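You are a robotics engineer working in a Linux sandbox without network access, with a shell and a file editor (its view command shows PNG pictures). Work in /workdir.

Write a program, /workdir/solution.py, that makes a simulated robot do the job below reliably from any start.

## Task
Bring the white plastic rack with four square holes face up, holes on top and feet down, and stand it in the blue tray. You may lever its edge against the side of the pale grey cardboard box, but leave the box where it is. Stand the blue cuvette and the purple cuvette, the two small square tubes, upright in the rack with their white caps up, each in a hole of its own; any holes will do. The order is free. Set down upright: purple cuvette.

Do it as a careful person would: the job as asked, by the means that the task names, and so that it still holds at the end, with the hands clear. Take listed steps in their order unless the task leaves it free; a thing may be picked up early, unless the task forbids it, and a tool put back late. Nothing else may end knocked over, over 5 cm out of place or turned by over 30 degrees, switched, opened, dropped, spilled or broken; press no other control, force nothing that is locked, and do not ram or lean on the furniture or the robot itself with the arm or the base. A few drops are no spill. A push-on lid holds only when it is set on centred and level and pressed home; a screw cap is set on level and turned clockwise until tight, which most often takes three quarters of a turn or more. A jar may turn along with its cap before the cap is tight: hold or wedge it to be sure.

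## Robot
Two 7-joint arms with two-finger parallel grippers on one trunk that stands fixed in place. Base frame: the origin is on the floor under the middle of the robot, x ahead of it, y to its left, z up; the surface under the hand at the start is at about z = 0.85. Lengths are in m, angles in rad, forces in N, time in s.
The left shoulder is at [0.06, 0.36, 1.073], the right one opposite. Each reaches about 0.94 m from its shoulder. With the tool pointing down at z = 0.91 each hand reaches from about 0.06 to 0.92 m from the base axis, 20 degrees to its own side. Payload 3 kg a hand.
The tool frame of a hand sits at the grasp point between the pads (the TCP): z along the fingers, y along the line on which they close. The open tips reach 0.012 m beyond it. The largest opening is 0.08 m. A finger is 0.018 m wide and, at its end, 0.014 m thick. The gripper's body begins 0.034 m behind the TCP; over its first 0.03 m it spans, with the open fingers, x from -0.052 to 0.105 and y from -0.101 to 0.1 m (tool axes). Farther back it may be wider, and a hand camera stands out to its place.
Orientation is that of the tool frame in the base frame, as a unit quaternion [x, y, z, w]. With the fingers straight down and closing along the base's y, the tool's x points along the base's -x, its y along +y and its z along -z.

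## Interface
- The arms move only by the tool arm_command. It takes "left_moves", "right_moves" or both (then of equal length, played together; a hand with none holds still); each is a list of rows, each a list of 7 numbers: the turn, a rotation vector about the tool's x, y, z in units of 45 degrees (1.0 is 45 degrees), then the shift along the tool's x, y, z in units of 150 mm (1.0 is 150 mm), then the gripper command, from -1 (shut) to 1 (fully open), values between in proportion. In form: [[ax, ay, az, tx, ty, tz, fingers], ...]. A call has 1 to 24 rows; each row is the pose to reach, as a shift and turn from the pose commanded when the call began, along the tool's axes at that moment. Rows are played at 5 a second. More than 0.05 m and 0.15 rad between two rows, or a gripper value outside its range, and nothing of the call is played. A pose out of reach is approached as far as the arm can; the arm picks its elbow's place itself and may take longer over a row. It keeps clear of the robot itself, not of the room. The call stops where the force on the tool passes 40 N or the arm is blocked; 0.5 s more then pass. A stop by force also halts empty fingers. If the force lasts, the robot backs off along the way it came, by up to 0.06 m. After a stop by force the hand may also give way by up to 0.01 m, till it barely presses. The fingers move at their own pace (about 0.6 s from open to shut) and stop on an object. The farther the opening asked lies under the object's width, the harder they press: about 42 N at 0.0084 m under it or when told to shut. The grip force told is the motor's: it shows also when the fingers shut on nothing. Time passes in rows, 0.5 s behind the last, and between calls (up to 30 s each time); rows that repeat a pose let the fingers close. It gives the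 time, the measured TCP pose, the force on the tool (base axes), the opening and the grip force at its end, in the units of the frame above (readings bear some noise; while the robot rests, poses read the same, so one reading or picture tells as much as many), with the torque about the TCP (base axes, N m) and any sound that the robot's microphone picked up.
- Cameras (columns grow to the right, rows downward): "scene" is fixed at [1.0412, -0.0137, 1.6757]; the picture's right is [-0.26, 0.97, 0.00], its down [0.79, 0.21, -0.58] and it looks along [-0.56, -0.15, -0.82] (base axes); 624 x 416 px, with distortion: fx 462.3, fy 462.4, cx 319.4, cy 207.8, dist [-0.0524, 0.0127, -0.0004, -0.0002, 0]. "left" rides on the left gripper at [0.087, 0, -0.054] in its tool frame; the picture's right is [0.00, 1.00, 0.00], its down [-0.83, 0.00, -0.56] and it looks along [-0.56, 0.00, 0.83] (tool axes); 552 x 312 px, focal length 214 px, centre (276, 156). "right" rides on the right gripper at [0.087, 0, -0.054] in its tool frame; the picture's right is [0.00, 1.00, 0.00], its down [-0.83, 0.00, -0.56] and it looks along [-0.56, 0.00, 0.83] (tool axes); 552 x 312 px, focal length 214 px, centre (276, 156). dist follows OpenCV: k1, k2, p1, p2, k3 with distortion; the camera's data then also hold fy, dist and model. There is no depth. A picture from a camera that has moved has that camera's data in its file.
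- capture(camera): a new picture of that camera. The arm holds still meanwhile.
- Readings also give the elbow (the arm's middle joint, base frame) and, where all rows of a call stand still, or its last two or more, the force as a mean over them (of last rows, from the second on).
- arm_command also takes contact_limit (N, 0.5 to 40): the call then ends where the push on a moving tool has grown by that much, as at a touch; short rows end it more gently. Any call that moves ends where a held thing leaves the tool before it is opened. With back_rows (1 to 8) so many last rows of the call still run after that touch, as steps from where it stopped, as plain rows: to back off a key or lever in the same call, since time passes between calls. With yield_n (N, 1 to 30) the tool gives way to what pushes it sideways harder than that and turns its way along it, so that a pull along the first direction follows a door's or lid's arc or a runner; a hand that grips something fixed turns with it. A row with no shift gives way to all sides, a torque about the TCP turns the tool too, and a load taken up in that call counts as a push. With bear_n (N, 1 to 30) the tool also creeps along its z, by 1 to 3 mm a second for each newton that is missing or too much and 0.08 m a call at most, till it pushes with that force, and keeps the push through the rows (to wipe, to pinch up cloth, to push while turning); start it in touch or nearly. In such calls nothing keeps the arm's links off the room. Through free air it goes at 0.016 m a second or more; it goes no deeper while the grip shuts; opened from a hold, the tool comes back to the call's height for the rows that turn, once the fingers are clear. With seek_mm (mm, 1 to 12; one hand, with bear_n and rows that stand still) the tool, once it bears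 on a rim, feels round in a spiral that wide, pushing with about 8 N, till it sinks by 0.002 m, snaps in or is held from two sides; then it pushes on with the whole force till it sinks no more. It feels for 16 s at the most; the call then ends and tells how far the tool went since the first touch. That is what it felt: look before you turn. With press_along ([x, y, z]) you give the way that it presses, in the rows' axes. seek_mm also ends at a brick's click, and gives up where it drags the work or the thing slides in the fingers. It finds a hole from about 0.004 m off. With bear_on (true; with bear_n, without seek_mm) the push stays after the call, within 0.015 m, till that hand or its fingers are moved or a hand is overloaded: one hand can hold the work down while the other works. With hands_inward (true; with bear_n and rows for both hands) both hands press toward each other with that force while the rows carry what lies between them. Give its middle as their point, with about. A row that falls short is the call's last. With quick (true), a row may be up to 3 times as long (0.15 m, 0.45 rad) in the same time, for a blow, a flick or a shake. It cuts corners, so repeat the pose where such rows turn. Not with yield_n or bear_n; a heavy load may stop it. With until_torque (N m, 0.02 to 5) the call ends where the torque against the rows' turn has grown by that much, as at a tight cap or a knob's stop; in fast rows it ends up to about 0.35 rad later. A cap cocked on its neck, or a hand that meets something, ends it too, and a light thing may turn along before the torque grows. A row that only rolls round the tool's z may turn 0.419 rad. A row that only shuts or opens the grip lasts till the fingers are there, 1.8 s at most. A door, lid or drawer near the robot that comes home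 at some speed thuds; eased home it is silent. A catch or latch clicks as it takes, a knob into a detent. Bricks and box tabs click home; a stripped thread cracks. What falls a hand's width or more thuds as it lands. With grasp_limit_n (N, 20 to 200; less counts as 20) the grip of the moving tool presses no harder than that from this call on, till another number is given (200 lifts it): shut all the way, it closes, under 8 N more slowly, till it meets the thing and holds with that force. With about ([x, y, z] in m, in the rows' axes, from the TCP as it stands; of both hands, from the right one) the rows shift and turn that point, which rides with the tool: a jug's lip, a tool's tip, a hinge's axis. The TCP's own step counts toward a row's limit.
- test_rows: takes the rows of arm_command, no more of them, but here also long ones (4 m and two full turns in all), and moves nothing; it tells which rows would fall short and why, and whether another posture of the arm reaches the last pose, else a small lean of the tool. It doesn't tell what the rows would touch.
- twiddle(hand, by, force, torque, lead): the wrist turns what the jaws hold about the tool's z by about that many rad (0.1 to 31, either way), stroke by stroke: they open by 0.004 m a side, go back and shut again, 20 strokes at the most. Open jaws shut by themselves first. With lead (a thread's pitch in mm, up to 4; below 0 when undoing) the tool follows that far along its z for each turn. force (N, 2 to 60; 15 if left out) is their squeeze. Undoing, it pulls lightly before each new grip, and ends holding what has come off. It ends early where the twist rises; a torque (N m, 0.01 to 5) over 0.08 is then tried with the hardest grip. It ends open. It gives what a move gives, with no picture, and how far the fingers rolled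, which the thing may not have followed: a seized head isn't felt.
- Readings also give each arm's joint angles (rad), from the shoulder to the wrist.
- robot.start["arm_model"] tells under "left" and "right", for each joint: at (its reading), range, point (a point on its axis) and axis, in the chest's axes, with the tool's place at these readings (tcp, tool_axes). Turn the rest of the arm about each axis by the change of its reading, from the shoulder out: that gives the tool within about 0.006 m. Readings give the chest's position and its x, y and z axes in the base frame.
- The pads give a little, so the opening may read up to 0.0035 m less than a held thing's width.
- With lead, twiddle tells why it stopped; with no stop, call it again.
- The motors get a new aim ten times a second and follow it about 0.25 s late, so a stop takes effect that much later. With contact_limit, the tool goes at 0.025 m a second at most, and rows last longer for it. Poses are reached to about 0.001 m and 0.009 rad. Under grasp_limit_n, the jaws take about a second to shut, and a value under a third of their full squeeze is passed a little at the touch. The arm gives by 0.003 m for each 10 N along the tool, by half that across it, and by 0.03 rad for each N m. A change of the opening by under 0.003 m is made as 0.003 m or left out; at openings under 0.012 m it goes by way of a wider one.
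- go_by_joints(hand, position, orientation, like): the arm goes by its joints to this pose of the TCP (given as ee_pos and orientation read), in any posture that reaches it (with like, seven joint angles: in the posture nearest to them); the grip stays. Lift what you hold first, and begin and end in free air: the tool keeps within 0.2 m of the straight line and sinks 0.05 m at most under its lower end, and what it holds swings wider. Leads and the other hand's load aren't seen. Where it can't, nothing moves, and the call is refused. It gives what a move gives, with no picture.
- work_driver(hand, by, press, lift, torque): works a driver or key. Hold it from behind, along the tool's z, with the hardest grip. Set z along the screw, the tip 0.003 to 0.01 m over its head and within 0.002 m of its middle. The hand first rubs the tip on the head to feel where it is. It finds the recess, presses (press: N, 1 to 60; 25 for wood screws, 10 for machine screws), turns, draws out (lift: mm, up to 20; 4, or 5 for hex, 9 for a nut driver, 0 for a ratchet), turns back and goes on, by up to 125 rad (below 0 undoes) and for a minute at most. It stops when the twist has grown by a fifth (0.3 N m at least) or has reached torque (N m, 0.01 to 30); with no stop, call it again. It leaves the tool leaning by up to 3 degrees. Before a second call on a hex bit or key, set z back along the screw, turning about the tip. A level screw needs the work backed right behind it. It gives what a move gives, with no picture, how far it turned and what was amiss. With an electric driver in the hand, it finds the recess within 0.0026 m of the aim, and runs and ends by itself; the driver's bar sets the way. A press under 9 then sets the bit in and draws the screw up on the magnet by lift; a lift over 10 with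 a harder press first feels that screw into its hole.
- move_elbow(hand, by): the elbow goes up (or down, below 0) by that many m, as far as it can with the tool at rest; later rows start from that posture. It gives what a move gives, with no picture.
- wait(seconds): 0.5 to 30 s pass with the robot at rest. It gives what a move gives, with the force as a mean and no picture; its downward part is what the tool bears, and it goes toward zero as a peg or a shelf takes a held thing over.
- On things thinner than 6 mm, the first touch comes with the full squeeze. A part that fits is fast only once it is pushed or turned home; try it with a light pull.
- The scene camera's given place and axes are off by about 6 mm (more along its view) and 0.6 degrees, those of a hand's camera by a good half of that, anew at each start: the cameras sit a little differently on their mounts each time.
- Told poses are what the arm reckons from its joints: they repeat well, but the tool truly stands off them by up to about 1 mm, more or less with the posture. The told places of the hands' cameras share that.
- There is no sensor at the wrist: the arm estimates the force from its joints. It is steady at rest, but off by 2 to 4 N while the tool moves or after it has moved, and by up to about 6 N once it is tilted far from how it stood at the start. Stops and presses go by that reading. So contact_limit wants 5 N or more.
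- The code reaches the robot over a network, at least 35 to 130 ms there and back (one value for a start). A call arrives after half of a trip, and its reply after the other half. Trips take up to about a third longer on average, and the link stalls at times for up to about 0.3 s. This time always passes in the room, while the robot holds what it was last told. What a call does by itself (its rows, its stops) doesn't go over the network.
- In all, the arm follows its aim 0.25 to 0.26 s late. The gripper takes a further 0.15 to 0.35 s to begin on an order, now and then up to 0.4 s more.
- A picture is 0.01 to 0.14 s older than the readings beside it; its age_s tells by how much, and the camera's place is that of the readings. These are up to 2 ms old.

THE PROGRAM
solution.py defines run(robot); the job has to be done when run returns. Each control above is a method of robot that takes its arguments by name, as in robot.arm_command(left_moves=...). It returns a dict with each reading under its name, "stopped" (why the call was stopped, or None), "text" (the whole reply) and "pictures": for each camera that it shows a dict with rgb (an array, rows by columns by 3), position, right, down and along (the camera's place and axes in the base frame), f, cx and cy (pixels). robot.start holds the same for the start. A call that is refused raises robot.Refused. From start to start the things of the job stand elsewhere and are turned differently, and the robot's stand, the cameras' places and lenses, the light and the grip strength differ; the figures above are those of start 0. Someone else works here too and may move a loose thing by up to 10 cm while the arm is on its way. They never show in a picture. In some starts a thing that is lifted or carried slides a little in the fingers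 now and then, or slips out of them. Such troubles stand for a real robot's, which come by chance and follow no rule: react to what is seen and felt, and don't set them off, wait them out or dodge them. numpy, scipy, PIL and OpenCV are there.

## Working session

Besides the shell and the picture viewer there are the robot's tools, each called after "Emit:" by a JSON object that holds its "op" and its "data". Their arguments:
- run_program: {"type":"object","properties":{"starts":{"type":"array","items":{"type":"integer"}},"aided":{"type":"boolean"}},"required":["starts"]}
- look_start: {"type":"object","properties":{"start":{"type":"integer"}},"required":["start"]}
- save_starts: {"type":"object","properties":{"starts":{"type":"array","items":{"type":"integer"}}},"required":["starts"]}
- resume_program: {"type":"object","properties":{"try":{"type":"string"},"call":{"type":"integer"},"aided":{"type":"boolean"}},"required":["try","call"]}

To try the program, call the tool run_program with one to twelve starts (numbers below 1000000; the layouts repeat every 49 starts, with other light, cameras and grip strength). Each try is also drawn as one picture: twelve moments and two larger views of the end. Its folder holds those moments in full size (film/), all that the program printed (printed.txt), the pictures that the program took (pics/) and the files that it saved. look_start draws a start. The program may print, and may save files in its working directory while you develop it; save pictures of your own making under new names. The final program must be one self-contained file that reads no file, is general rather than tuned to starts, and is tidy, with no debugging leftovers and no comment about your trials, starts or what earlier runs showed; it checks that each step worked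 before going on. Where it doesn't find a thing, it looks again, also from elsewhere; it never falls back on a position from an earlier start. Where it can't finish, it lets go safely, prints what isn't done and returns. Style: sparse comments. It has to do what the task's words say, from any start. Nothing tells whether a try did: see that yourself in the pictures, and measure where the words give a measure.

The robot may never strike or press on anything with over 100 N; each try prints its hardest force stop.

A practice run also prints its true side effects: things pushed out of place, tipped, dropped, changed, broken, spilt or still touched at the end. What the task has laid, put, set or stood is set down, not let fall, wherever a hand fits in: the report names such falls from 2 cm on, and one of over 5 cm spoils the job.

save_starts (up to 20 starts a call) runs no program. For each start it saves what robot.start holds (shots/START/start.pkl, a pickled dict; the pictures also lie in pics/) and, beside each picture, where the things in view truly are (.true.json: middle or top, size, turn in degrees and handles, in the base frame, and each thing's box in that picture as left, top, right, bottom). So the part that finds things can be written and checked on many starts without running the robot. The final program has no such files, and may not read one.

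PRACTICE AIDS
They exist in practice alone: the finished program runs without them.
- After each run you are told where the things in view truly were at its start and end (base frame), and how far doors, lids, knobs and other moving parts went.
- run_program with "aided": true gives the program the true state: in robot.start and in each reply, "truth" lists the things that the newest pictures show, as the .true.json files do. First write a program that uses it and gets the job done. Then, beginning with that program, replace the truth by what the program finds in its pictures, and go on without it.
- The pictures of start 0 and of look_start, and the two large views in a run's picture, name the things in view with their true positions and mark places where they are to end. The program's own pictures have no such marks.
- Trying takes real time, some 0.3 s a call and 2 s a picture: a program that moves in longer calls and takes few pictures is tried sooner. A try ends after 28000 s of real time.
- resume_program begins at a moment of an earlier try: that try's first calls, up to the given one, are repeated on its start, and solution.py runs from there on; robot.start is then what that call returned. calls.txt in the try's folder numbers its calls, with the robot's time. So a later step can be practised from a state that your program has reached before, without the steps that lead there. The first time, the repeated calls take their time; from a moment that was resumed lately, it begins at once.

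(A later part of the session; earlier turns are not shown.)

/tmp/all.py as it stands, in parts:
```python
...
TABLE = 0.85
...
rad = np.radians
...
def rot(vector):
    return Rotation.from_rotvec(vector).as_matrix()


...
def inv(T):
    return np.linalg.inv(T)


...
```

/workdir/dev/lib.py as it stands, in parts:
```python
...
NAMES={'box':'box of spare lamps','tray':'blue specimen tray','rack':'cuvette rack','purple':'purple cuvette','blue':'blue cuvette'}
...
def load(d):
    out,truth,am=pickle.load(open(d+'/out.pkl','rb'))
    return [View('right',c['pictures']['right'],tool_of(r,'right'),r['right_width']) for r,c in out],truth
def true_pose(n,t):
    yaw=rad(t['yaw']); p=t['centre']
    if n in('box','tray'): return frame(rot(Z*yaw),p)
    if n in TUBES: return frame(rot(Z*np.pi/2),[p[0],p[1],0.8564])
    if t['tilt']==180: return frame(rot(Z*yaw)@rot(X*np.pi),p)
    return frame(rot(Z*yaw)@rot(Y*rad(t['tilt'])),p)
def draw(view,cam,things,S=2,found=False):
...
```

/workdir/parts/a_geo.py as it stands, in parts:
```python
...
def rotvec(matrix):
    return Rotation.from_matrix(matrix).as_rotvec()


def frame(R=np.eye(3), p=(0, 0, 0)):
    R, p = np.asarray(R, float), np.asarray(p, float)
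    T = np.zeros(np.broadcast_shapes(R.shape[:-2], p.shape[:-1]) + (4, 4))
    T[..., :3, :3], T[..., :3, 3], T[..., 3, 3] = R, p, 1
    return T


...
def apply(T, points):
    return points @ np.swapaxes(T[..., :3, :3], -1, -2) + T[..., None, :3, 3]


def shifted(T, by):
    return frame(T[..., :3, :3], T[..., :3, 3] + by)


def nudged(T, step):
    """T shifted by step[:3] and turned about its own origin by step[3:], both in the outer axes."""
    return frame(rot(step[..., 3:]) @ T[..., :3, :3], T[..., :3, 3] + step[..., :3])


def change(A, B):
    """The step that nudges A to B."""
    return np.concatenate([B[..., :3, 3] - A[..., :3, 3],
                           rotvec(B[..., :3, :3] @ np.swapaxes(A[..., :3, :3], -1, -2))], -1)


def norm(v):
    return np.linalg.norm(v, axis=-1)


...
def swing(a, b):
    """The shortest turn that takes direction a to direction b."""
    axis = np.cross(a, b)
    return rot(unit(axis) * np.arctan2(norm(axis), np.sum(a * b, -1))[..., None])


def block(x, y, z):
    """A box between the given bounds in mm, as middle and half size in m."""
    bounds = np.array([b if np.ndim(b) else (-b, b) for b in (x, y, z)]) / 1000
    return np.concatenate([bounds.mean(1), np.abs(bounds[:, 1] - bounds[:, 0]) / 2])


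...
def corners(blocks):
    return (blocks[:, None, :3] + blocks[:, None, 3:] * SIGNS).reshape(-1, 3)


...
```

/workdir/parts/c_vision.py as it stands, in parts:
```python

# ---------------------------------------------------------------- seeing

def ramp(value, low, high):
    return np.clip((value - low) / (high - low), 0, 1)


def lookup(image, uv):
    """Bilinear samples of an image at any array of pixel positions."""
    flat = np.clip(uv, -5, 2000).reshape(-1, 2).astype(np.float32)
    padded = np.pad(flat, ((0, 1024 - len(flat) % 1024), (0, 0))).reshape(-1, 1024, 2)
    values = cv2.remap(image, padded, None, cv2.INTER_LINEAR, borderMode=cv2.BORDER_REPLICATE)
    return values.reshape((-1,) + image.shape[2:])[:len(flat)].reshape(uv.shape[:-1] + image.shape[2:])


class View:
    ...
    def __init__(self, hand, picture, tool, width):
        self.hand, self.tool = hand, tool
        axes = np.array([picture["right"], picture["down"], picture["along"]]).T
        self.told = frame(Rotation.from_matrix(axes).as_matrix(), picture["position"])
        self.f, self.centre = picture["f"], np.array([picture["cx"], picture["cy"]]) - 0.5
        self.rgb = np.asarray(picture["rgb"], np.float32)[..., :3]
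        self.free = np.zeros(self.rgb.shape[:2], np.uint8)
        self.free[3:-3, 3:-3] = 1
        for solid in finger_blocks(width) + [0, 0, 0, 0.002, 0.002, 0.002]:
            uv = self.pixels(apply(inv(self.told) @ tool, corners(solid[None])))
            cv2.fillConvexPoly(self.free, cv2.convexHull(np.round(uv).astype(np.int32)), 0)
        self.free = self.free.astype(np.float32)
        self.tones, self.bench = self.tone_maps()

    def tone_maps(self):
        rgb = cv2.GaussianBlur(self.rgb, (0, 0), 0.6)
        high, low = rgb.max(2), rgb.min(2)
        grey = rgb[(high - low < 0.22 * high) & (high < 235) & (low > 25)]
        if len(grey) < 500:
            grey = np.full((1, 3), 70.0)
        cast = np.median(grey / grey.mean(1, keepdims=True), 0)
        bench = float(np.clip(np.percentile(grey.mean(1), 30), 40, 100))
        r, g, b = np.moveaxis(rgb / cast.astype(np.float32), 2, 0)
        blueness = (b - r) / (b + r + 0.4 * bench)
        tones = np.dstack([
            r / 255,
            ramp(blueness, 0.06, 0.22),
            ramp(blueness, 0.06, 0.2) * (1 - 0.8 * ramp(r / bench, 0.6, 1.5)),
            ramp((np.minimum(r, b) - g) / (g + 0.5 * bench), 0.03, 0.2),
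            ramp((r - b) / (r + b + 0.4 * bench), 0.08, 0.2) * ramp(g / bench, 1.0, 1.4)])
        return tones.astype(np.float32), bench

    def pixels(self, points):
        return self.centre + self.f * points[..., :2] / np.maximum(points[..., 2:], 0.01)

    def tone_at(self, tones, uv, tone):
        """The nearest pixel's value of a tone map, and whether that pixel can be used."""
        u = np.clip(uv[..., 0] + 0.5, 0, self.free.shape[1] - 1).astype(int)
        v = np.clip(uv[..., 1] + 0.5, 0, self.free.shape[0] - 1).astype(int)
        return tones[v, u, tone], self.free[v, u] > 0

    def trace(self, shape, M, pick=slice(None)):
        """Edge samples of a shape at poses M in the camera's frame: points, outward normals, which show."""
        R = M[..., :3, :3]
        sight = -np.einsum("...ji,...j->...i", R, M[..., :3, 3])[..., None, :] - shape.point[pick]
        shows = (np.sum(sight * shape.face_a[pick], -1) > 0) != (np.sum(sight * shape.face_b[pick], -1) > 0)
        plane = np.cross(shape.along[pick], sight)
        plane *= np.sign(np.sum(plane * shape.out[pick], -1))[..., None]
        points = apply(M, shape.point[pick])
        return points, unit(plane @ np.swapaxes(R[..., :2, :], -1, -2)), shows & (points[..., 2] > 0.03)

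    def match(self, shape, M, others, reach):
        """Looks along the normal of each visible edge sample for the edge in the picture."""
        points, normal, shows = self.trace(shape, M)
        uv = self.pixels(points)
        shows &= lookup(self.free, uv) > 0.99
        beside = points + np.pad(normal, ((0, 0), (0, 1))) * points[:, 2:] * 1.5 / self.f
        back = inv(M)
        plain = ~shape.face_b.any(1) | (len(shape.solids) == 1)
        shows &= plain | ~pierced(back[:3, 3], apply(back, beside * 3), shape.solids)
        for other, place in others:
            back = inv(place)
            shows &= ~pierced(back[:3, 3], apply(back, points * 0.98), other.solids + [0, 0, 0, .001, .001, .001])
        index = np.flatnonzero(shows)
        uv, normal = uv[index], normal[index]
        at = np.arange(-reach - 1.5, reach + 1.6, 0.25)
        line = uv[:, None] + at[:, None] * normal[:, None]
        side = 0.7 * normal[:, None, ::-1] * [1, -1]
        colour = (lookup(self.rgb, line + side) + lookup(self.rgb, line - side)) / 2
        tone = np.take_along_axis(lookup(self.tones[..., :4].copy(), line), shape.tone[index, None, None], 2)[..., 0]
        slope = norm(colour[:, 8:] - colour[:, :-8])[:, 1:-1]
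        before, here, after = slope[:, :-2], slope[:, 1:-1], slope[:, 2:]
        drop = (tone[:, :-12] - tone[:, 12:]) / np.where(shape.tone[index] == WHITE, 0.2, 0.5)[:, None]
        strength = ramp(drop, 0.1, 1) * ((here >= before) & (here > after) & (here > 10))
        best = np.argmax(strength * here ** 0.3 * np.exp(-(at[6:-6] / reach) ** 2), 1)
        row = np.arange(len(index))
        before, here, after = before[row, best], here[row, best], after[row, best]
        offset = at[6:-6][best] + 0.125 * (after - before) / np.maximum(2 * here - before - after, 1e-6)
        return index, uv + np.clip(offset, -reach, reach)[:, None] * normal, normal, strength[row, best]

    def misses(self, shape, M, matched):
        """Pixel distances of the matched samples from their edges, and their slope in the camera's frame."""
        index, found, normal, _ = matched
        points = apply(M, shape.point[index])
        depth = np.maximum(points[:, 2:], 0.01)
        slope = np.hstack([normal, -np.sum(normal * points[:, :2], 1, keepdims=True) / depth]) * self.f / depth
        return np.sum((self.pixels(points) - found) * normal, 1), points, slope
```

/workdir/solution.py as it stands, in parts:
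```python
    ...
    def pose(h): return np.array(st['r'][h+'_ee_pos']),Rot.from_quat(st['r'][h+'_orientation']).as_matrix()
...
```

View /tmp/a.png

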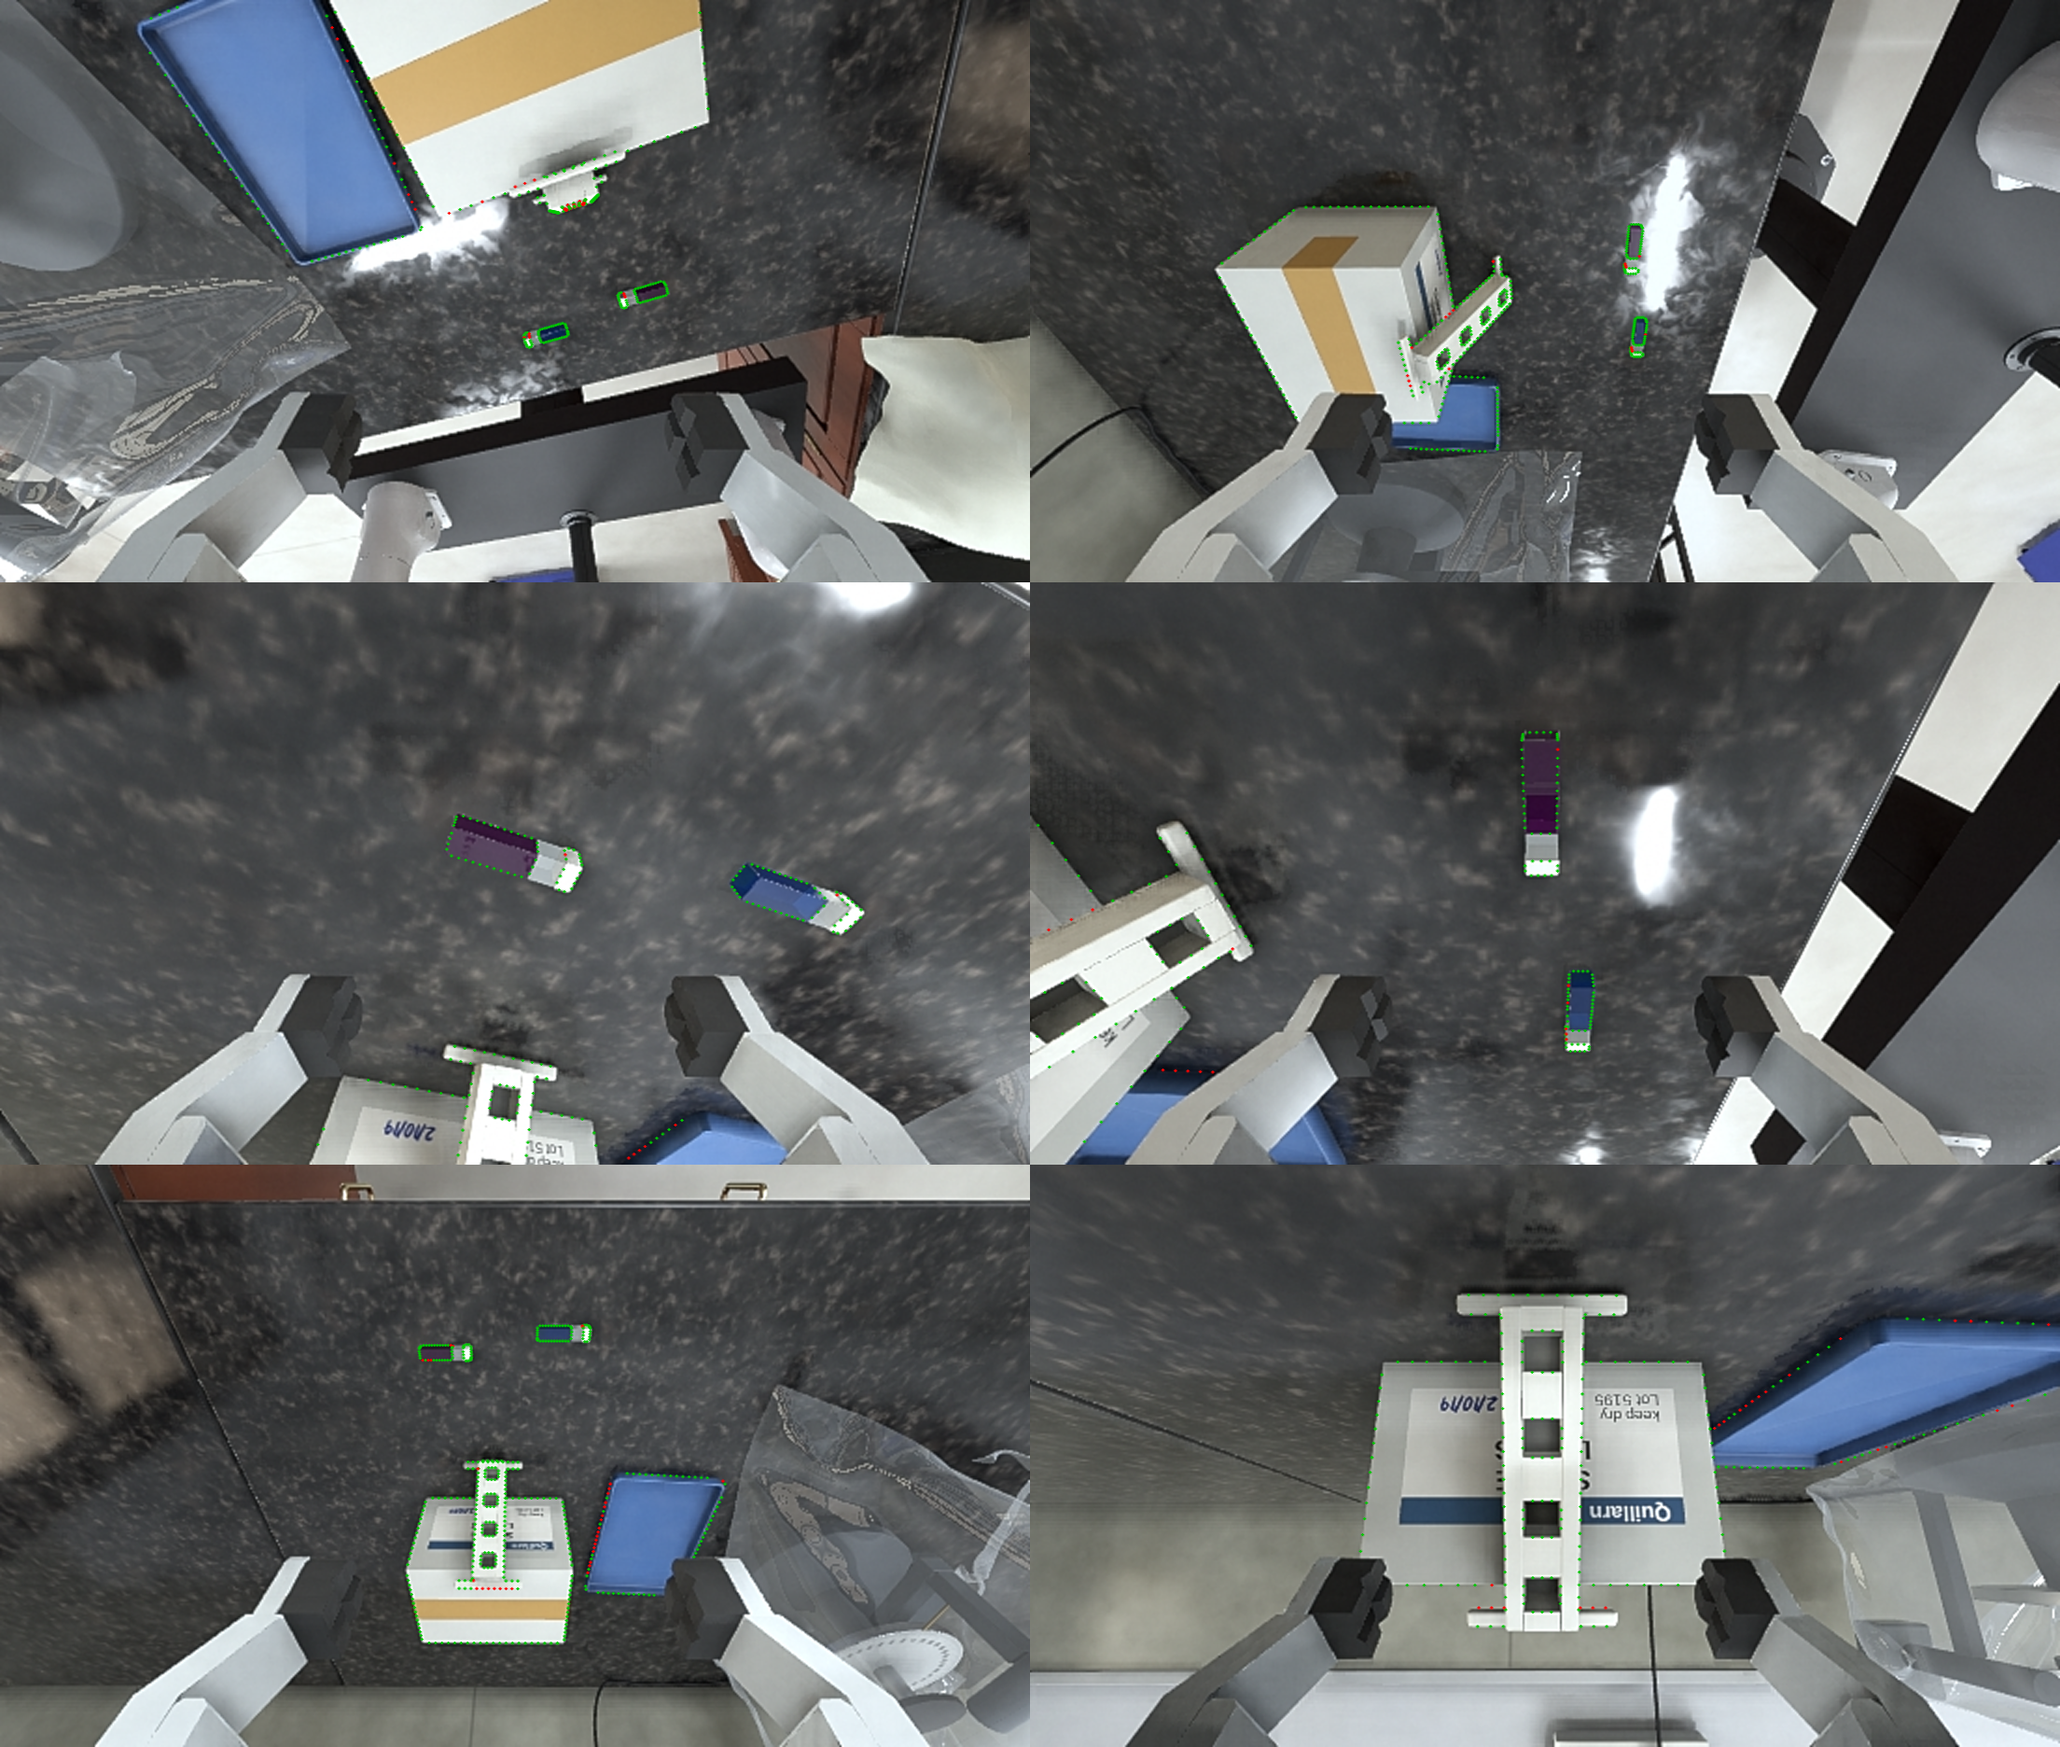

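```bash
cd /workdir; cat > parts/b_shapes.py <<'E'


# ---------------------------------------------------------------- the things

WHITE, TRAY_BLUE, BLUE, PURPLE, TAPE, PALE, DARK = range(7)
HOLES = (-0.051, -0.017, 0.017, 0.051)
HOLE_FLOOR = -0.004
RACK_TOP = 0.010
TRAY_FLOOR = TABLE + 0.004
TUBE_END = 0.026
TUBE_SIDE = 0.0064
TUBES = ("purple", "blue")


def edge(middle, along, half, face_a, face_b, out, tone, step):
    """Sample points of an edge that shows while just one of its two faces is turned to the eye."""
    count = max(2, round(2 * half / step))
    at = (np.arange(count) + 0.5) / count * 2 - 1
    return [np.concatenate([middle + along * half * s, along, face_a, face_b, out, [tone]]) for s in at]


def outline(solid, tone, step, trim, skip=0 * X):
    samples = []
    for i in range(3):
        for a, b in itertools.product((-1, 1), repeat=2):
            A, B = a * np.eye(3)[(i + 1) % 3], b * np.eye(3)[(i + 2) % 3]
            if solid[3 + i] > 0.003 and max(A @ skip, B @ skip) < 0.5:
                samples += edge(solid[:3] + (A + B) * solid[3:], np.eye(3)[i], solid[3 + i] - trim,
                                A, B, A + B, tone, step)
    return samples


class Shape:
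    """Solids hide and collide, samples trace the edges; probes (point in mm, tone) serve the first search,
    which puts the first probe at the given levels over the bench."""

    def __init__(self, solids, samples, probes, levels, grid, rolls, noise):
        self.solids = np.array(solids)
        samples = np.array(samples)
        self.point, self.along, self.face_a, self.face_b, self.out = np.split(samples[:, :15], 5, 1)
        self.tone = samples[:, 15].astype(int)
        self.probes = [(np.array(p) / 1000, tone) for p, tone in probes]
        self.levels, self.grid, self.rolls, self.noise = levels, grid, rolls, noise
        self.corners = corners(self.solids)
        self.size = norm(self.corners).max()


def rack_shape():
    solids = [block(68.5, 16, 10)] + [block((s * 68.3, s * 75.8), 36, (-10, -5.3)) for s in (-1, 1)]
    samples = [s for solid in solids for s in outline(solid, WHITE, 0.006, 0.002)]
    for x in HOLES:
        for side in (X, -X, Y, -Y):
            samples += edge(x * X + RACK_TOP * Z + side * 0.00785, np.cross(Z, side), 0.006,
                            Z, 0 * Z, -side, WHITE, 0.004)
    probes = [((x, 0, 0), PALE) for x in (-64, -34, 0, 34, 64)]
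    probes += [((x, y, 0), DARK) for x in (-40, 20) for y in (-34, 34)]
    return Shape(solids, samples, probes, (0.010, 0.022), 0.007, 16, 1.0)


def tube_shape(tone):
    samples = outline(block((-25.7, 7.3), 5.8, 5.8), tone, 0.003, 0.001, skip=X)
    samples += outline(block((19, 25.7), 6.3, 6.3), WHITE, 0.003, 0.001, skip=-X)
    for side in (Y, -Y, Z, -Z):
        across = np.cross(X, side)
        samples += edge(0.0073 * X + 0.0058 * side, across, 0.005, side, 0 * Z, X, tone, 0.003)
        samples += edge(0.019 * X + 0.0063 * side, across, 0.005, side, 0 * Z, -X, WHITE, 0.003)
    probes = [((0, 0, 0), tone), ((22, 0, 0), PALE), ((-10, 0, 0), tone), ((-20, 0, 0), tone), ((15, 0, 0), PALE)]
    return Shape([block(26, 6.4, 6.4)], samples, probes, (0.007, 0.012, 0.019, 0.027, 0.036), 0.003, 4, 1.2)


def tray_shape():
    solids = [block(110, 70, (-8, -4))]
    solids += [block((s * 106, s * 110), 70, 8) for s in (-1, 1)]
    solids += [block(110, (s * 66, s * 70), 8) for s in (-1, 1)]
    samples = []
    for side, reach, half in ((X, 0.11, 0.056), (-X, 0.11, 0.056), (Y, 0.07, 0.096), (-Y, 0.07, 0.096)):
        samples += edge(side * reach + 0.0075 * Z, np.cross(Z, side), half, Z, 0 * Z, side, TRAY_BLUE, 0.006)
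    probes = [((x, y, 0), TRAY_BLUE) for x in (-90, -50, 0, 50, 90) for y in (-50, 0, 50)]
    return Shape(solids, samples, probes, (0.008,), 0.008, 0, 2.0)


def box_shape():
    solid = block(90, 69.8, 60)
    probes = [((x, 0, 60), TAPE) for x in (0, -80, -40, 40, 80)]
    probes += [((x, y, 60), PALE) for x in (-80, 80) for y in (-60, 60)]
    return Shape([solid], outline(solid, WHITE, 0.008, 0.004), probes, (0.120,), 0.008, 0, 1.0)


SHAPES = {"box": box_shape(), "tray": tray_shape(), "rack": rack_shape(),
          "purple": tube_shape(PURPLE), "blue": tube_shape(BLUE)}


def finger_blocks(width):
    gap = width * 500
    return np.array([b for s in (-1, 1) for b in (
        block(9, (s * gap, s * (gap + 14.5)), (-5, 12)),
        block(10.5, (s * (gap + 7), s * (gap + 21)), (-14, -5)),
        block(11, (s * (gap + 7), s * (gap + 27)), (-36, -14)))])
E
python3 - <<'E'
s=open('/workdir/parts/c_vision.py').read()
a=s.index("        blueness = (b - r)"); b=s.index("    def pixels")
s=s[:a]+'''        blueness = ramp((b - r) / (b + r + 0.4 * bench), 0.06, 0.2)
        pale = ramp(r / bench, 1.45, 2.0) * (1 - blueness)
        return np.dstack([
            r / 255,
            ramp((b - r) / bench, 0.15, 1.15),
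            blueness * (1 - 0.8 * ramp(r / bench, 0.7, 1.5)),
            ramp((np.minimum(r, b) - g) / (g + 0.5 * bench), 0.03, 0.2),
            ramp((r - b) / (r + b + 0.4 * bench), 0.08, 0.2) * ramp(g / bench, 1.0, 1.4),
            pale,
            1 - pale]).astype(np.float32)

'''+s[b:]
s=s.replace("self.tones, self.bench = self.tone_maps()","self.tones = self.tone_maps()\n        self.edge_tones = self.tones[..., :4].copy()\n        self.soft_tones = cv2.GaussianBlur(self.edge_tones, (0, 0), 1.3)")
s=s.replace("lookup(self.tones[..., :4].copy(), line)","lookup(self.edge_tones, line)")
s=s.replace('''        self.free = np.zeros(self.rgb.shape[:2], np.uint8)
        self.free[3:-3, 3:-3] = 1
        for solid in finger_blocks(width) + [0, 0, 0, 0.002, 0.002, 0.002]:
            uv = self.pixels(apply(inv(self.told) @ tool, corners(solid[None])))
            cv2.fillConvexPoly(self.free, cv2.convexHull(np.round(uv).astype(np.int32)), 0)
        self.free = self.free.astype(np.float32)
''','''        self.free = np.zeros(self.rgb.shape[:2], np.float32)
        self.free[3:-3, 3:-3] = 1
        self.free = self.without(self.free, finger_blocks(width), inv(self.told) @ tool, 0.002)
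''')
a=s.index("    def tone_at"); b=s.index("    def trace")
s=s[:a]+'''    def without(self, mask, solids, M, margin):
        mask = mask.copy()
        for solid in solids + np.repeat([0, margin], 3):
            points = apply(M, corners(solid[None]))
            if points[:, 2].max() > 0.02:
                cv2.fillConvexPoly(mask, cv2.convexHull(np.round(self.pixels(points)).astype(np.int32)), 0)
        return mask

    def nearest(self, uv):
        rows, columns = self.free.shape
        return np.clip(uv[..., 1] + 0.5, 0, rows - 1).astype(int), np.clip(uv[..., 0] + 0.5, 0, columns - 1).astype(int)

'''+s[b:]
s=s.replace("np.where(shape.tone[index] == WHITE, 0.2, 0.5)","CONTRAST[shape.tone[index]]")
s=s.replace("def ramp(",'''CONTRAST = np.array([0.2, 0.35, 0.45, 0.5])
BLOOM = 0.2


def ramp(''',1).replace("- seeing\n\n","- seeing\n\n")
s=s.replace('''        return np.sum((self.pixels(points) - found) * normal, 1), points, slope''','''        miss = np.sum((self.pixels(points) - found) * normal, 1) + BLOOM * (shape.tone[index] == WHITE)
        return miss, points, slope

    def edge_support(self, shape, M, pick):
        """A quick, tolerant measure of how well each of many poses explains the picture: sum and count."""
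        points, normal, shows = self.trace(shape, M, pick)
        uv, tone = self.pixels(points), shape.tone[pick]
        inner, outer = self.nearest(uv - 1.8 * normal), self.nearest(uv + 1.8 * normal)
        shows &= self.free[outer] > 0
        drop = (self.soft_tones[inner + (tone,)] - self.soft_tones[outer + (tone,)]) / CONTRAST[tone]
        return (np.tanh(0.6 * drop) * shows).sum(-1), shows.sum(-1)
''').rstrip()+"\n"
open('/workdir/parts/c_vision.py','w').write(s)
E
cat > parts/d_scene.py <<'E'


def spread(shift, turn, flat=False):
    """Standard deviations of a pose; a flat thing keeps its height and its lean."""
    return np.array([shift, shift, 0.0003 if flat else shift, 0.003 if flat else turn, 0.003 if flat else turn, turn])


def directions(count):
    k = np.arange(count) + 0.5
    height, around = 1 - 2 * k / count, k * np.pi * (3 - 5 ** 0.5)
    return np.column_stack([around, np.arcsin(height)])


class Scene:
    """Where the things lie, and how the hands' cameras sit on their mounts."""

    def __init__(self):
        self.pose = {}
        self.mount = {"left": np.eye(4), "right": np.eye(4)}
        self.random = np.random.default_rng(0)

    def camera(self, view):
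        return view.told @ self.mount[view.hand]

    def floor(self, point):
        if "tray" in self.pose and (np.abs(apply(inv(self.pose["tray"]), point[None])[0, :2]) < (0.106, 0.066)).all():
            return TRAY_FLOOR
        return TABLE

    def flattened(self, name, T):
        """The pose laid flat on the bench or in the tray, if it is that close to it."""
        axis = T[:3, np.argmax(np.abs(T[2, :3]))]
        axis = axis * np.sign(axis[2])
        flat = frame(swing(axis, Z) @ T[:3, :3], T[:3, 3])
        floor = TABLE if name in ("box", "tray") else self.floor(T[:3, 3])
        gap = apply(flat, SHAPES[name].corners)[:, 2].min() - floor
        if name in TUBES:
            close = abs(gap) < 0.003 and abs(T[2, 0] - flat[2, 0]) < 0.07 and axis[2] > 0.93
        else:
            close = abs(gap) < 0.003 and axis[2] > np.cos(rad(2.5))
        return shifted(flat, -gap * Z) if close or name in ("box", "tray") else None

    def matches(self, name, poses, view, camera, reach):
        back = inv(camera)
        others = [(SHAPES[n], back @ T) for n, T in {**self.pose, **poses}.items() if n != name]
        return view.match(SHAPES[name], back @ poses[name], others, reach)

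    def adjust(self, views, poses, spreads, reaches, calibrate=False):
        """Fits poses, and if asked the camera's mount, to the edges in the views."""
        names, hand = list(poses), views[0].hand
        mount = self.mount[hand]
        sigma = np.concatenate([spreads[n] for n in names] + [spread(0.003, 0.006) if calibrate else spread(1e-5, 1e-5)]
                               + [spread(0.0004, 0.001) if len(views) > 1 else spread(1e-5, 1e-5)] * len(views))
        state = np.zeros((len(sigma) // 6, 6))
        if calibrate:
            state[len(names)], mount = change(np.eye(4), mount), np.eye(4)

        def current():
            return ({n: nudged(poses[n], state[i]) for i, n in enumerate(names)},
                    [v.told @ nudged(mount, state[len(names)] + own) for v, own in zip(views, state[len(names) + 1:])])

        for reach in reaches:
            now, cameras = current()
            found = [(k, i, self.matches(n, now, v, cameras[k], reach))
                     for k, v in enumerate(views) for i, n in enumerate(names)]
            for _ in range(3):
                now, cameras = current()
                normal, pull = np.diag(sigma ** -2.0), state.ravel() / sigma ** 2
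                for k, i, matched in found:
                    shape, T, camera = SHAPES[names[i]], now[names[i]], cameras[k]
                    miss, points, slope = views[k].misses(shape, inv(camera) @ T, matched)
                    outer = slope @ camera[:3, :3].T
                    J = np.zeros((len(miss),) + state.shape)
                    J[:, i] = np.hstack([outer, np.cross(apply(camera, points) - T[:3, 3], outer)])
                    J[:, len(names)] = J[:, len(names) + 1 + k] = -np.hstack([slope, np.cross(points, slope)])
                    J = J.reshape(len(miss), len(sigma))
                    weight = matched[3] / (1 + (miss / (0.3 * reach)) ** 2) ** 2 / (0.5 * shape.noise) ** 2
                    normal += J.T @ (J * weight[:, None])
                    pull += J.T @ (miss * weight)
                state -= np.linalg.solve(normal, pull).reshape(state.shape)
        if calibrate:
            self.mount[hand] = nudged(mount, state[len(names)])
        return current()[0]

    def fit(self, name, T, views, sigma, reaches=(5, 3, 2)):
        return self.adjust(views, {name: T}, {name: sigma}, reaches)[name]

    def quality(self, name, T, views):
        """The share of a thing's visible edges that the views bear out, and how many samples are visible."""
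        shape, good, count = SHAPES[name], 0.0, 0
        for view in views:
            camera = self.camera(view)
            matched = self.matches(name, {name: T}, view, camera, 2.5)
            miss = view.misses(shape, inv(camera) @ T, matched)[0]
            good += np.sum(ramp(matched[3], 0, 0.5) * (1 - ramp(np.abs(miss) / shape.noise, 0.7, 1.5)))
            count += len(miss)
        return good / (count + 3), count

    def likeness(self, views, masks, points, tone):
        total, count = 0.15, 0.3
        for view, mask in zip(views, masks):
            seen = apply(inv(self.camera(view)), points)
            at = view.nearest(view.pixels(seen))
            usable = mask[at] * (seen[..., 2] > 0.03)
            total, count = total + view.tones[at + (tone,)] * usable, count + usable
        return total / count

    def masks(self, views, names):
        masks = [view.free for view in views]
        for name in names:
            if name in self.pose:
                masks = [v.without(m, SHAPES[name].solids, inv(self.camera(v)) @ self.pose[name], 0.002)
                         for v, m in zip(views, masks)]
        return masks

    def rough_poses(self, name, views):
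        """Poses at which the views show the thing's tones."""
        shape = SHAPES[name]
        masks = self.masks(views, [] if name == "box" else ["box", "rack"] if name == "tray" else ["box"])
        axes = np.arange(0.28, 1.02, shape.grid), np.arange(-0.62, 0.26, shape.grid), TABLE + np.array(shape.levels)
        grid = np.stack(np.meshgrid(*axes), -1).reshape(-1, 3)
        anchor, tone = shape.probes[0]
        like = self.likeness(views, masks, grid, tone)
        if name == "rack":
            around = [self.likeness(views, masks, grid + 0.04 * d, DARK) for d in (X, -X, Y, -Y)]
            like = like * ramp(np.mean(around, 0), 0.1, 0.4)
        order = np.argsort(-like)[:1500]
        grid = grid[order[like[order] > 0.56]]
        angles = np.column_stack([rad(np.arange(0, 360, 6)), np.zeros(60)])
        if shape.rolls:
            angles = np.vstack([angles, directions(700 if name == "rack" else 260)])
        turns = Rotation.from_euler("ZY", angles).as_matrix()
        if name == "rack":
            turns = turns[turns[:, 2, 0] > -0.06]
        scores = sum(self.likeness(views, masks, grid[:, None] + turns @ (point - anchor), tone)
                     for point, tone in shape.probes)
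        lowest = grid[:, None, 2] + np.minimum(turns[:, 2] @ (shape.probes[1][0] - anchor), -0.022 * turns[:, 2, 0])
        if name in TUBES:
            scores = scores * (lowest > TABLE + 0.002)
        i, j = np.unravel_index(np.argsort(-scores, None)[:700], scores.shape)
        poses = frame(turns[j], grid[i] - turns[j] @ anchor)
        period = np.pi / 2 if name in TUBES else 2 * np.pi
        rolls = frame(rot(np.outer(np.arange(max(shape.rolls, 1)) * period / max(shape.rolls, 1), X)))
        return (poses[:, None] @ rolls).reshape(-1, 4, 4)

    def support(self, name, poses, views):
        shape = SHAPES[name]
        pick = self.random.permutation(len(shape.point))[:150] if len(poses) > 3000 else slice(None)
        sums = [np.concatenate([view.edge_support(shape, inv(self.camera(view)) @ part, pick)
                                for part in np.array_split(poses, len(poses) // 1000 + 1)], 1) for view in views]
        total, count = np.sum(sums, 0)
        return total / (count + 12 * len(views))

    def distinct(self, name, poses, scores, count):
        kept, shape = [], SHAPES[name]
        for T in poses[np.argsort(-scores)[:600]]:
            if not any(norm(T[:3, 3] - U[:3, 3]) < 0.12 * shape.size and abs(T[:3, 0] @ U[:3, 0]) > 0.985
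                       and T[:3, 2] @ U[:3, 2] > 0.85 for U in kept):
                kept.append(T)
            if len(kept) == count:
                break
        return np.array(kept)

    def settle(self, name, T, views):
        """The best fit near a rough pose, flat if the views allow it, with its quality."""
        shape = SHAPES[name]
        free = self.fit(name, T, views, spread(0.006, 0.006 / shape.size, not shape.rolls), (5, 3, 2, 2))
        share, count = self.quality(name, free, views)
        flat = self.flattened(name, free)
        if flat is not None:
            flat = self.fit(name, flat, views, spread(0.004, 0.1, True), (3, 2))
            flat_share, flat_count = self.quality(name, flat, views)
            if flat_share > share - 0.06:
                return flat, flat_share, flat_count
        return free, share, count

    def seek(self, name, views):
        """Searches the whole bench for a thing: its pose and quality, or None."""
        shape = SHAPES[name]
        poses = self.rough_poses(name, views)
        if not len(poses):
            return None
        poses = self.distinct(name, poses, self.support(name, poses, views), 12)
        for scale in (0.004, 0.003, 0.002, 0.001):
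            scale *= 0.6 if name in TUBES else 1
            sigma = spread(scale, scale / shape.size) * (1 if shape.rolls else np.array([1, 1, 0, 0, 0, 1]))
            steps = self.random.normal(size=(len(poses), 40, 6)) * sigma
            steps[:, 0] = 0
            tried = nudged(np.repeat(poses, 40, 0), steps.reshape(-1, 6))
            scores = self.support(name, tried, views).reshape(-1, 40)
            poses = tried.reshape(-1, 40, 4, 4)[np.arange(len(poses)), scores.argmax(1)]
        poses = list(self.distinct(name, poses, scores.max(1), 4))
        if name == "rack":
            poses += [T @ frame(rot(np.pi * X)) for T in poses[:2]]
        fits = [self.settle(name, T, views) for T in poses]
        return max(fits, key=lambda fit: fit[1] * fit[2] / (fit[2] + 10 * len(views)))
E
cat > dev/t_seek.py <<'E'
from lib import *
import time
np.set_printoptions(precision=1,suppress=True,linewidth=200)
def err(n,T,U):
    sym=[rot(X*k*np.pi/2) for k in range(4)] if n in TUBES else [np.eye(3),rot(Z*np.pi)]
    return norm(T[:3,3]-U[:3,3])*1000,min(np.degrees(norm(rotvec(T[:3,:3]@s@U[:3,:3].T))) for s in sym)
if __name__=='__main__':
  for d in sys.argv[1:]:
    views,truth=load(d); S=Scene(); o=d[-7:]; t0=time.process_time(); sv=views[:4]
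    def cal(vs): S.pose=S.adjust(vs,S.pose,{n:spread(.005,.1,S.flattened(n,T) is not None) for n,T in S.pose.items()},(6,4,2.5,2),True)
    for n in SHAPES:
        r=S.seek(n,sv)
        if r is None: o+=f' {n} NONE'; continue
        S.pose[n]=r[0]; o+=' %s q%.2f/%d e%.1f,%.1f'%((n,r[1],r[2])+err(n,r[0],true_pose(n,truth[NAMES[n]])))
        if n in('tray','blue'): cal(sv)
    m1=change(np.eye(4),S.mount['right'])*1000
    print(o,'t%.1f'%(time.process_time()-t0))
    print('   q',' '.join('/'.join('%.2f'%q if c>15 else '-' for q,c in [S.quality(n,T,[v]) for v in views]) for n,T in S.pose.items() if n!='box'))
    cal(views); print('   mount',m1,change(np.eye(4),S.mount['right'])*1000-m1)
E
cd dev; OMP_NUM_THREADS=1 python3 t_seek.py ../runs/006_start*
```

```text
_start1 box q0.75/320 e0.7,0.2 tray q0.91/408 e3.1,0.2 rack q0.80/535 e1.3,0.3 purple q0.86/200 e0.9,0.9 blue q0.91/200 e0.4,0.3 t3.9
   q 0.96/0.77/0.95/0.97/0.38/0.27/0.55/0.62 0.65/0.86/0.85/0.81/0.55/0.58/0.55/0.27 0.91/0.80/0.76/0.83/0.70/0.88/-/- 0.88/0.88/0.87/0.85/0.85/0.84/-/-
   mount [ 0.7  3.  -2.1  8.5  4.  -0.7] [ 0.9 -0.  -0.8 -0.  -1.7  3.4]
start13 box q0.59/355 e0.7,0.3 tray q0.95/398 e0.7,0.1 rack q0.85/444 e1.3,46.4 purple q0.65/200 e0.7,0.6 blue q0.88/200 e0.8,1.2 t4.0
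   q 0.97/0.91/0.97/0.94/0.44/0.74/0.71/0.70 0.87/0.91/0.80/0.78/0.49/0.22/0.69/0.58 0.80/0.15/0.78/0.80/0.39/0.55/-/- 0.87/0.85/0.84/0.81/0.53/0.74/-/-
   mount [ 0.6 -0.2 -2.5  4.   1.8 -5.3] [ 0.6 -1.2 -0.2 -1.4 -1.   2.6]
start22 box q0.77/402 e1.0,0.1 tray q0.99/314 e2.0,0.1 rack q0.85/424 e0.8,1.8 purple q0.92/200 e0.8,0.1 blue q0.89/200 e0.4,0.4 t3.6
   q 0.97/0.96/0.96/0.96/0.78/0.93/0.90/- 0.72/0.74/0.90/0.90/0.66/0.25/0.78/0.86 0.88/0.85/0.91/0.85/0.84/0.61/-/- 0.73/0.89/0.89/0.92/0.81/0.88/-/-
   mount [-1.2 -1.8 -2.  -0.5  3.5  5.9] [-0.3  0.2  0.4  0.7  0.5 -2.4]
start23 box q0.55/352 e1.4,0.2 tray q0.77/384 e3.7,0.1 rack q0.84/413 e1.2,73.1 purple q0.77/200 e0.9,0.1 blue q0.90/200 e0.3,0.1 t3.7
   q 0.96/0.90/0.94/0.97/0.40/0.63/0.65/0.94 0.86/0.81/0.83/0.81/0.35/0.72/0.79/0.44 0.89/0.30/0.91/0.86/0.69/0.73/0.87/- 0.87/0.84/0.88/0.87/0.79/0.86/-/-
   mount [ 1.4  3.3 -0.1  3.9  3.4  1.1] [ 0.4 -0.1 -0.9 -0.3 -0.7 -0.9]
start26 box q0.85/322 e1.0,0.3 tray q0.87/386 e1.1,0.6 rack q0.84/337 e1.0,0.4 purple q0.85/200 e0.9,0.6 blue q0.91/200 e1.4,26.5 t3.7
   q 0.90/0.95/0.84/0.96/0.66/0.90/0.70 0.65/0.73/0.95/0.94/0.71/0.42/0.42 0.90/0.81/0.70/0.82/0.86/0.60/- 0.85/0.86/0.90/0.88/0.51/0.65/0.41
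   mount [ 2.4  0.3 -0.2  1.9 -1.4  1. ] [ 1.4 -0.3 -0.1 -0.4 -2.9  5.5]
start29 box q0.39/368 e3.2,0.0 tray q0.84/272 e2.8,0.3 rack q0.84/428 e0.9,0.4 purple q0.72/200 e1.0,0.4 blue q0.90/200 e1.0,21.9 t3.2
   q 0.97/0.96/0.96/0.94/0.81/0.90/-/- 0.53/0.79/0.86/0.84/0.86/0.63/0.81/0.91 0.82/0.29/0.89/0.85/0.74/0.79/0.79/- 0.85/0.86/0.88/0.84/0.56/0.66/-/-
   mount [ 1.7 -3.3 -4.6  2.  -1.3 -0.1] [ 0.1 -0.5 -0.1 -0.9 -0.  -0. ]
start32 box q0.43/324 e2.9,0.2 tray q0.75/336 e11.4,0.2 rack q0.82/534 e3.6,0.3 purple q0.89/200 e3.9,1.6 blue q0.93/200 e3.9,27.9 t3.6
   q 0.94/0.94/0.90/0.93/-/-/0.80/0.83 0.71/0.80/0.87/0.83/0.64/0.33/0.76/0.59 0.88/0.82/0.86/0.84/0.89/0.75/-/- 0.90/0.84/0.94/0.89/0.43/0.58/-/-
   mount [ 0.1  4.6  0.5 -2.3 -0.8 -2. ] [ 0.7 -0.2  0.2  0.  -1.6  2.2]
start38 box q0.51/300 e1.5,0.5 tray q0.80/408 e3.1,0.3 rack q0.96/330 e1.4,0.1 purple q0.93/200 e1.8,40.1 blue q0.93/200 e0.4,0.6 t4.0
   q 0.97/0.97/0.94/0.94/0.49/0.82/0.87 0.95/0.96/0.93/0.93/0.81/0.60/0.86 0.92/0.84/0.94/0.84/0.53/0.40/0.65 0.80/0.88/0.93/0.91/0.88/0.76/0.81
   mount [-2.6  1.2  0.8 -5.3  3.3  1.9] [ 1.3  0.1 -0.2  0.3 -2.9  3.5]
_start5 box q0.76/321 e1.5,0.5 tray q0.85/408 e2.5,0.1 rack q0.85/540 e1.1,0.5 purple q0.90/200 e1.0,1.0 blue q0.88/200 e1.1,25.2 t3.8
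   q 0.97/0.74/0.87/0.97/0.65/0.63/0.52/0.64 0.78/0.86/0.91/0.81/0.89/0.77/0.62/0.35 0.91/0.87/0.86/0.80/0.71/0.65/-/- 0.88/0.78/0.86/0.87/0.35/0.63/-/-
   mount [ 2.6 -0.7  0.4 -2.9 -1.   0.5] [ 1.6 -0.4 -0.8 -0.5 -3.4  5.4]
_start7 box q0.75/322 e1.8,0.3 tray q0.98/408 e1.4,0.4 rack q0.95/294 e0.7,0.4 purple q0.89/200 e0.7,0.4 blue q0.88/200 e0.6,22.4 t4.2
   q 0.97/0.90/0.97/0.97/0.48/0.64/0.64 0.94/0.97/0.88/0.88/-/0.43/0.92 0.89/0.84/0.88/0.81/0.81/0.81/0.83 0.90/0.82/0.86/0.82/0.36/0.57/0.70
   mount [ 0.1 -1.  -4.8  0.7 -1.1 -0.2] [ 0.1  0.1 -0.4  0.2  0.3 -0.9]
```

```bash
cd /workdir/dev; cat > dims2.py <<'E'
from lib import *
from scipy.optimize import least_squares
np.set_printoptions(precision=2,suppress=True,linewidth=200)
for d in sys.argv[1:]:
    views,truth=load(d); S=Scene(); S.pose={n:true_pose(n,truth[NAMES[n]]) for n in SHAPES}
    tray=S.pose.pop('tray')
    sp={n:spread(.002,.05,S.flattened(n,T) is not None) for n,T in S.pose.items()}
    S.pose=S.adjust(views,S.pose,sp,(8,6,4,2.5,2,2),True); m0=change(np.eye(4),S.mount['right'])*1000
    sh=SHAPES['tray']; P0=sh.point.copy(); x=np.zeros(6)
    def up(x):
        sh.point=P0+np.abs(sh.out)*np.sign(P0)*[x[0],x[1],0]/1000+[0,0,x[2]/1000]
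        return nudged(tray,np.array([x[3],x[4],0,0,0,x[5]])/1000)
    for reach in (4,3,2,2):
        T=up(x); ms=[S.matches('tray',{'tray':T},v,S.camera(v),reach) for v in views]
        def f(x):
            T=up(x); r=np.concatenate([v.misses(sh,inv(S.camera(v))@T,m)[0]*np.sqrt(m[3]) for v,m in zip(views,ms)]); return r/np.sqrt(1+r**2)
        x=least_squares(f,x).x
    print(d[-7:],x,np.median(np.abs(f(x))),'mount',m0)
    if d==sys.argv[1]:
        S.pose['tray']=up(x); ims=[draw(v,S.camera(v),S.pose,3) for v in views]; cv2.imwrite('/tmp/a.png',np.vstack([ims[6][:700],ims[3][:600]]))
    sh.point=P0
    S.mount['right']=np.eye(4); S.pose.pop('tray',0)
    S.adjust(views[:4],S.pose,sp,(8,6,4,2.5,2,2),True); print('       survey-only diff',change(np.eye(4),S.mount['right'])*1000-m0)
E
OMP_NUM_THREADS=1 python3 dims2.py ../runs/006_start{26,1,5,7,38,32}
```

```text
start26 [ 0.44  0.46  0.4  -1.25  0.6   2.11] 0.2482095615585041 mount [ 3.71  0.03 -0.33  1.51 -4.13  5.86]
       survey-only diff [-0.85  0.39 -0.25  0.56  1.64 -2.87]
_start1 [ 0.79  1.1   0.46 -0.71  0.18 -6.51] 0.2155696948346891 mount [ 1.62  3.16 -3.3   8.46  2.19  1.57]
       survey-only diff [-0.85  0.17  0.22  0.22  1.67 -0.34]
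_start5 [ 0.88  0.6   0.21 -0.68 -0.58 -7.18] 0.19092680624479968 mount [ 4.31 -0.75 -0.84 -3.14 -4.6   5.73]
       survey-only diff [-1.36  0.53  0.36  0.94  2.8  -3.25]
_start7 [ 0.74  0.35  0.19 -1.04 -0.62 -3.51] 0.18255671509936616 mount [ 0.3  -0.76 -5.66  1.16 -1.28 -2.08]
       survey-only diff [-0.13 -0.06  0.04 -0.36  0.15  1.23]
start38 [ 1.24  0.54  0.4  -0.24 -0.09  0.08] 0.21784339218218626 mount [-1.28  1.83 -0.28 -4.8   0.19  5.14]
       survey-only diff [-0.79 -0.21 -0.23 -0.79  1.89 -1.9 ]
start32 [ 1.02  0.36  1.23 -0.92  0.67  0.78] 0.1857883754460357 mount [ 0.75  5.53 -0.28 -1.48 -2.26  0.44]
       survey-only diff [-0.64 -0.08 -0.73 -0.66  1.29 -0.26]
```

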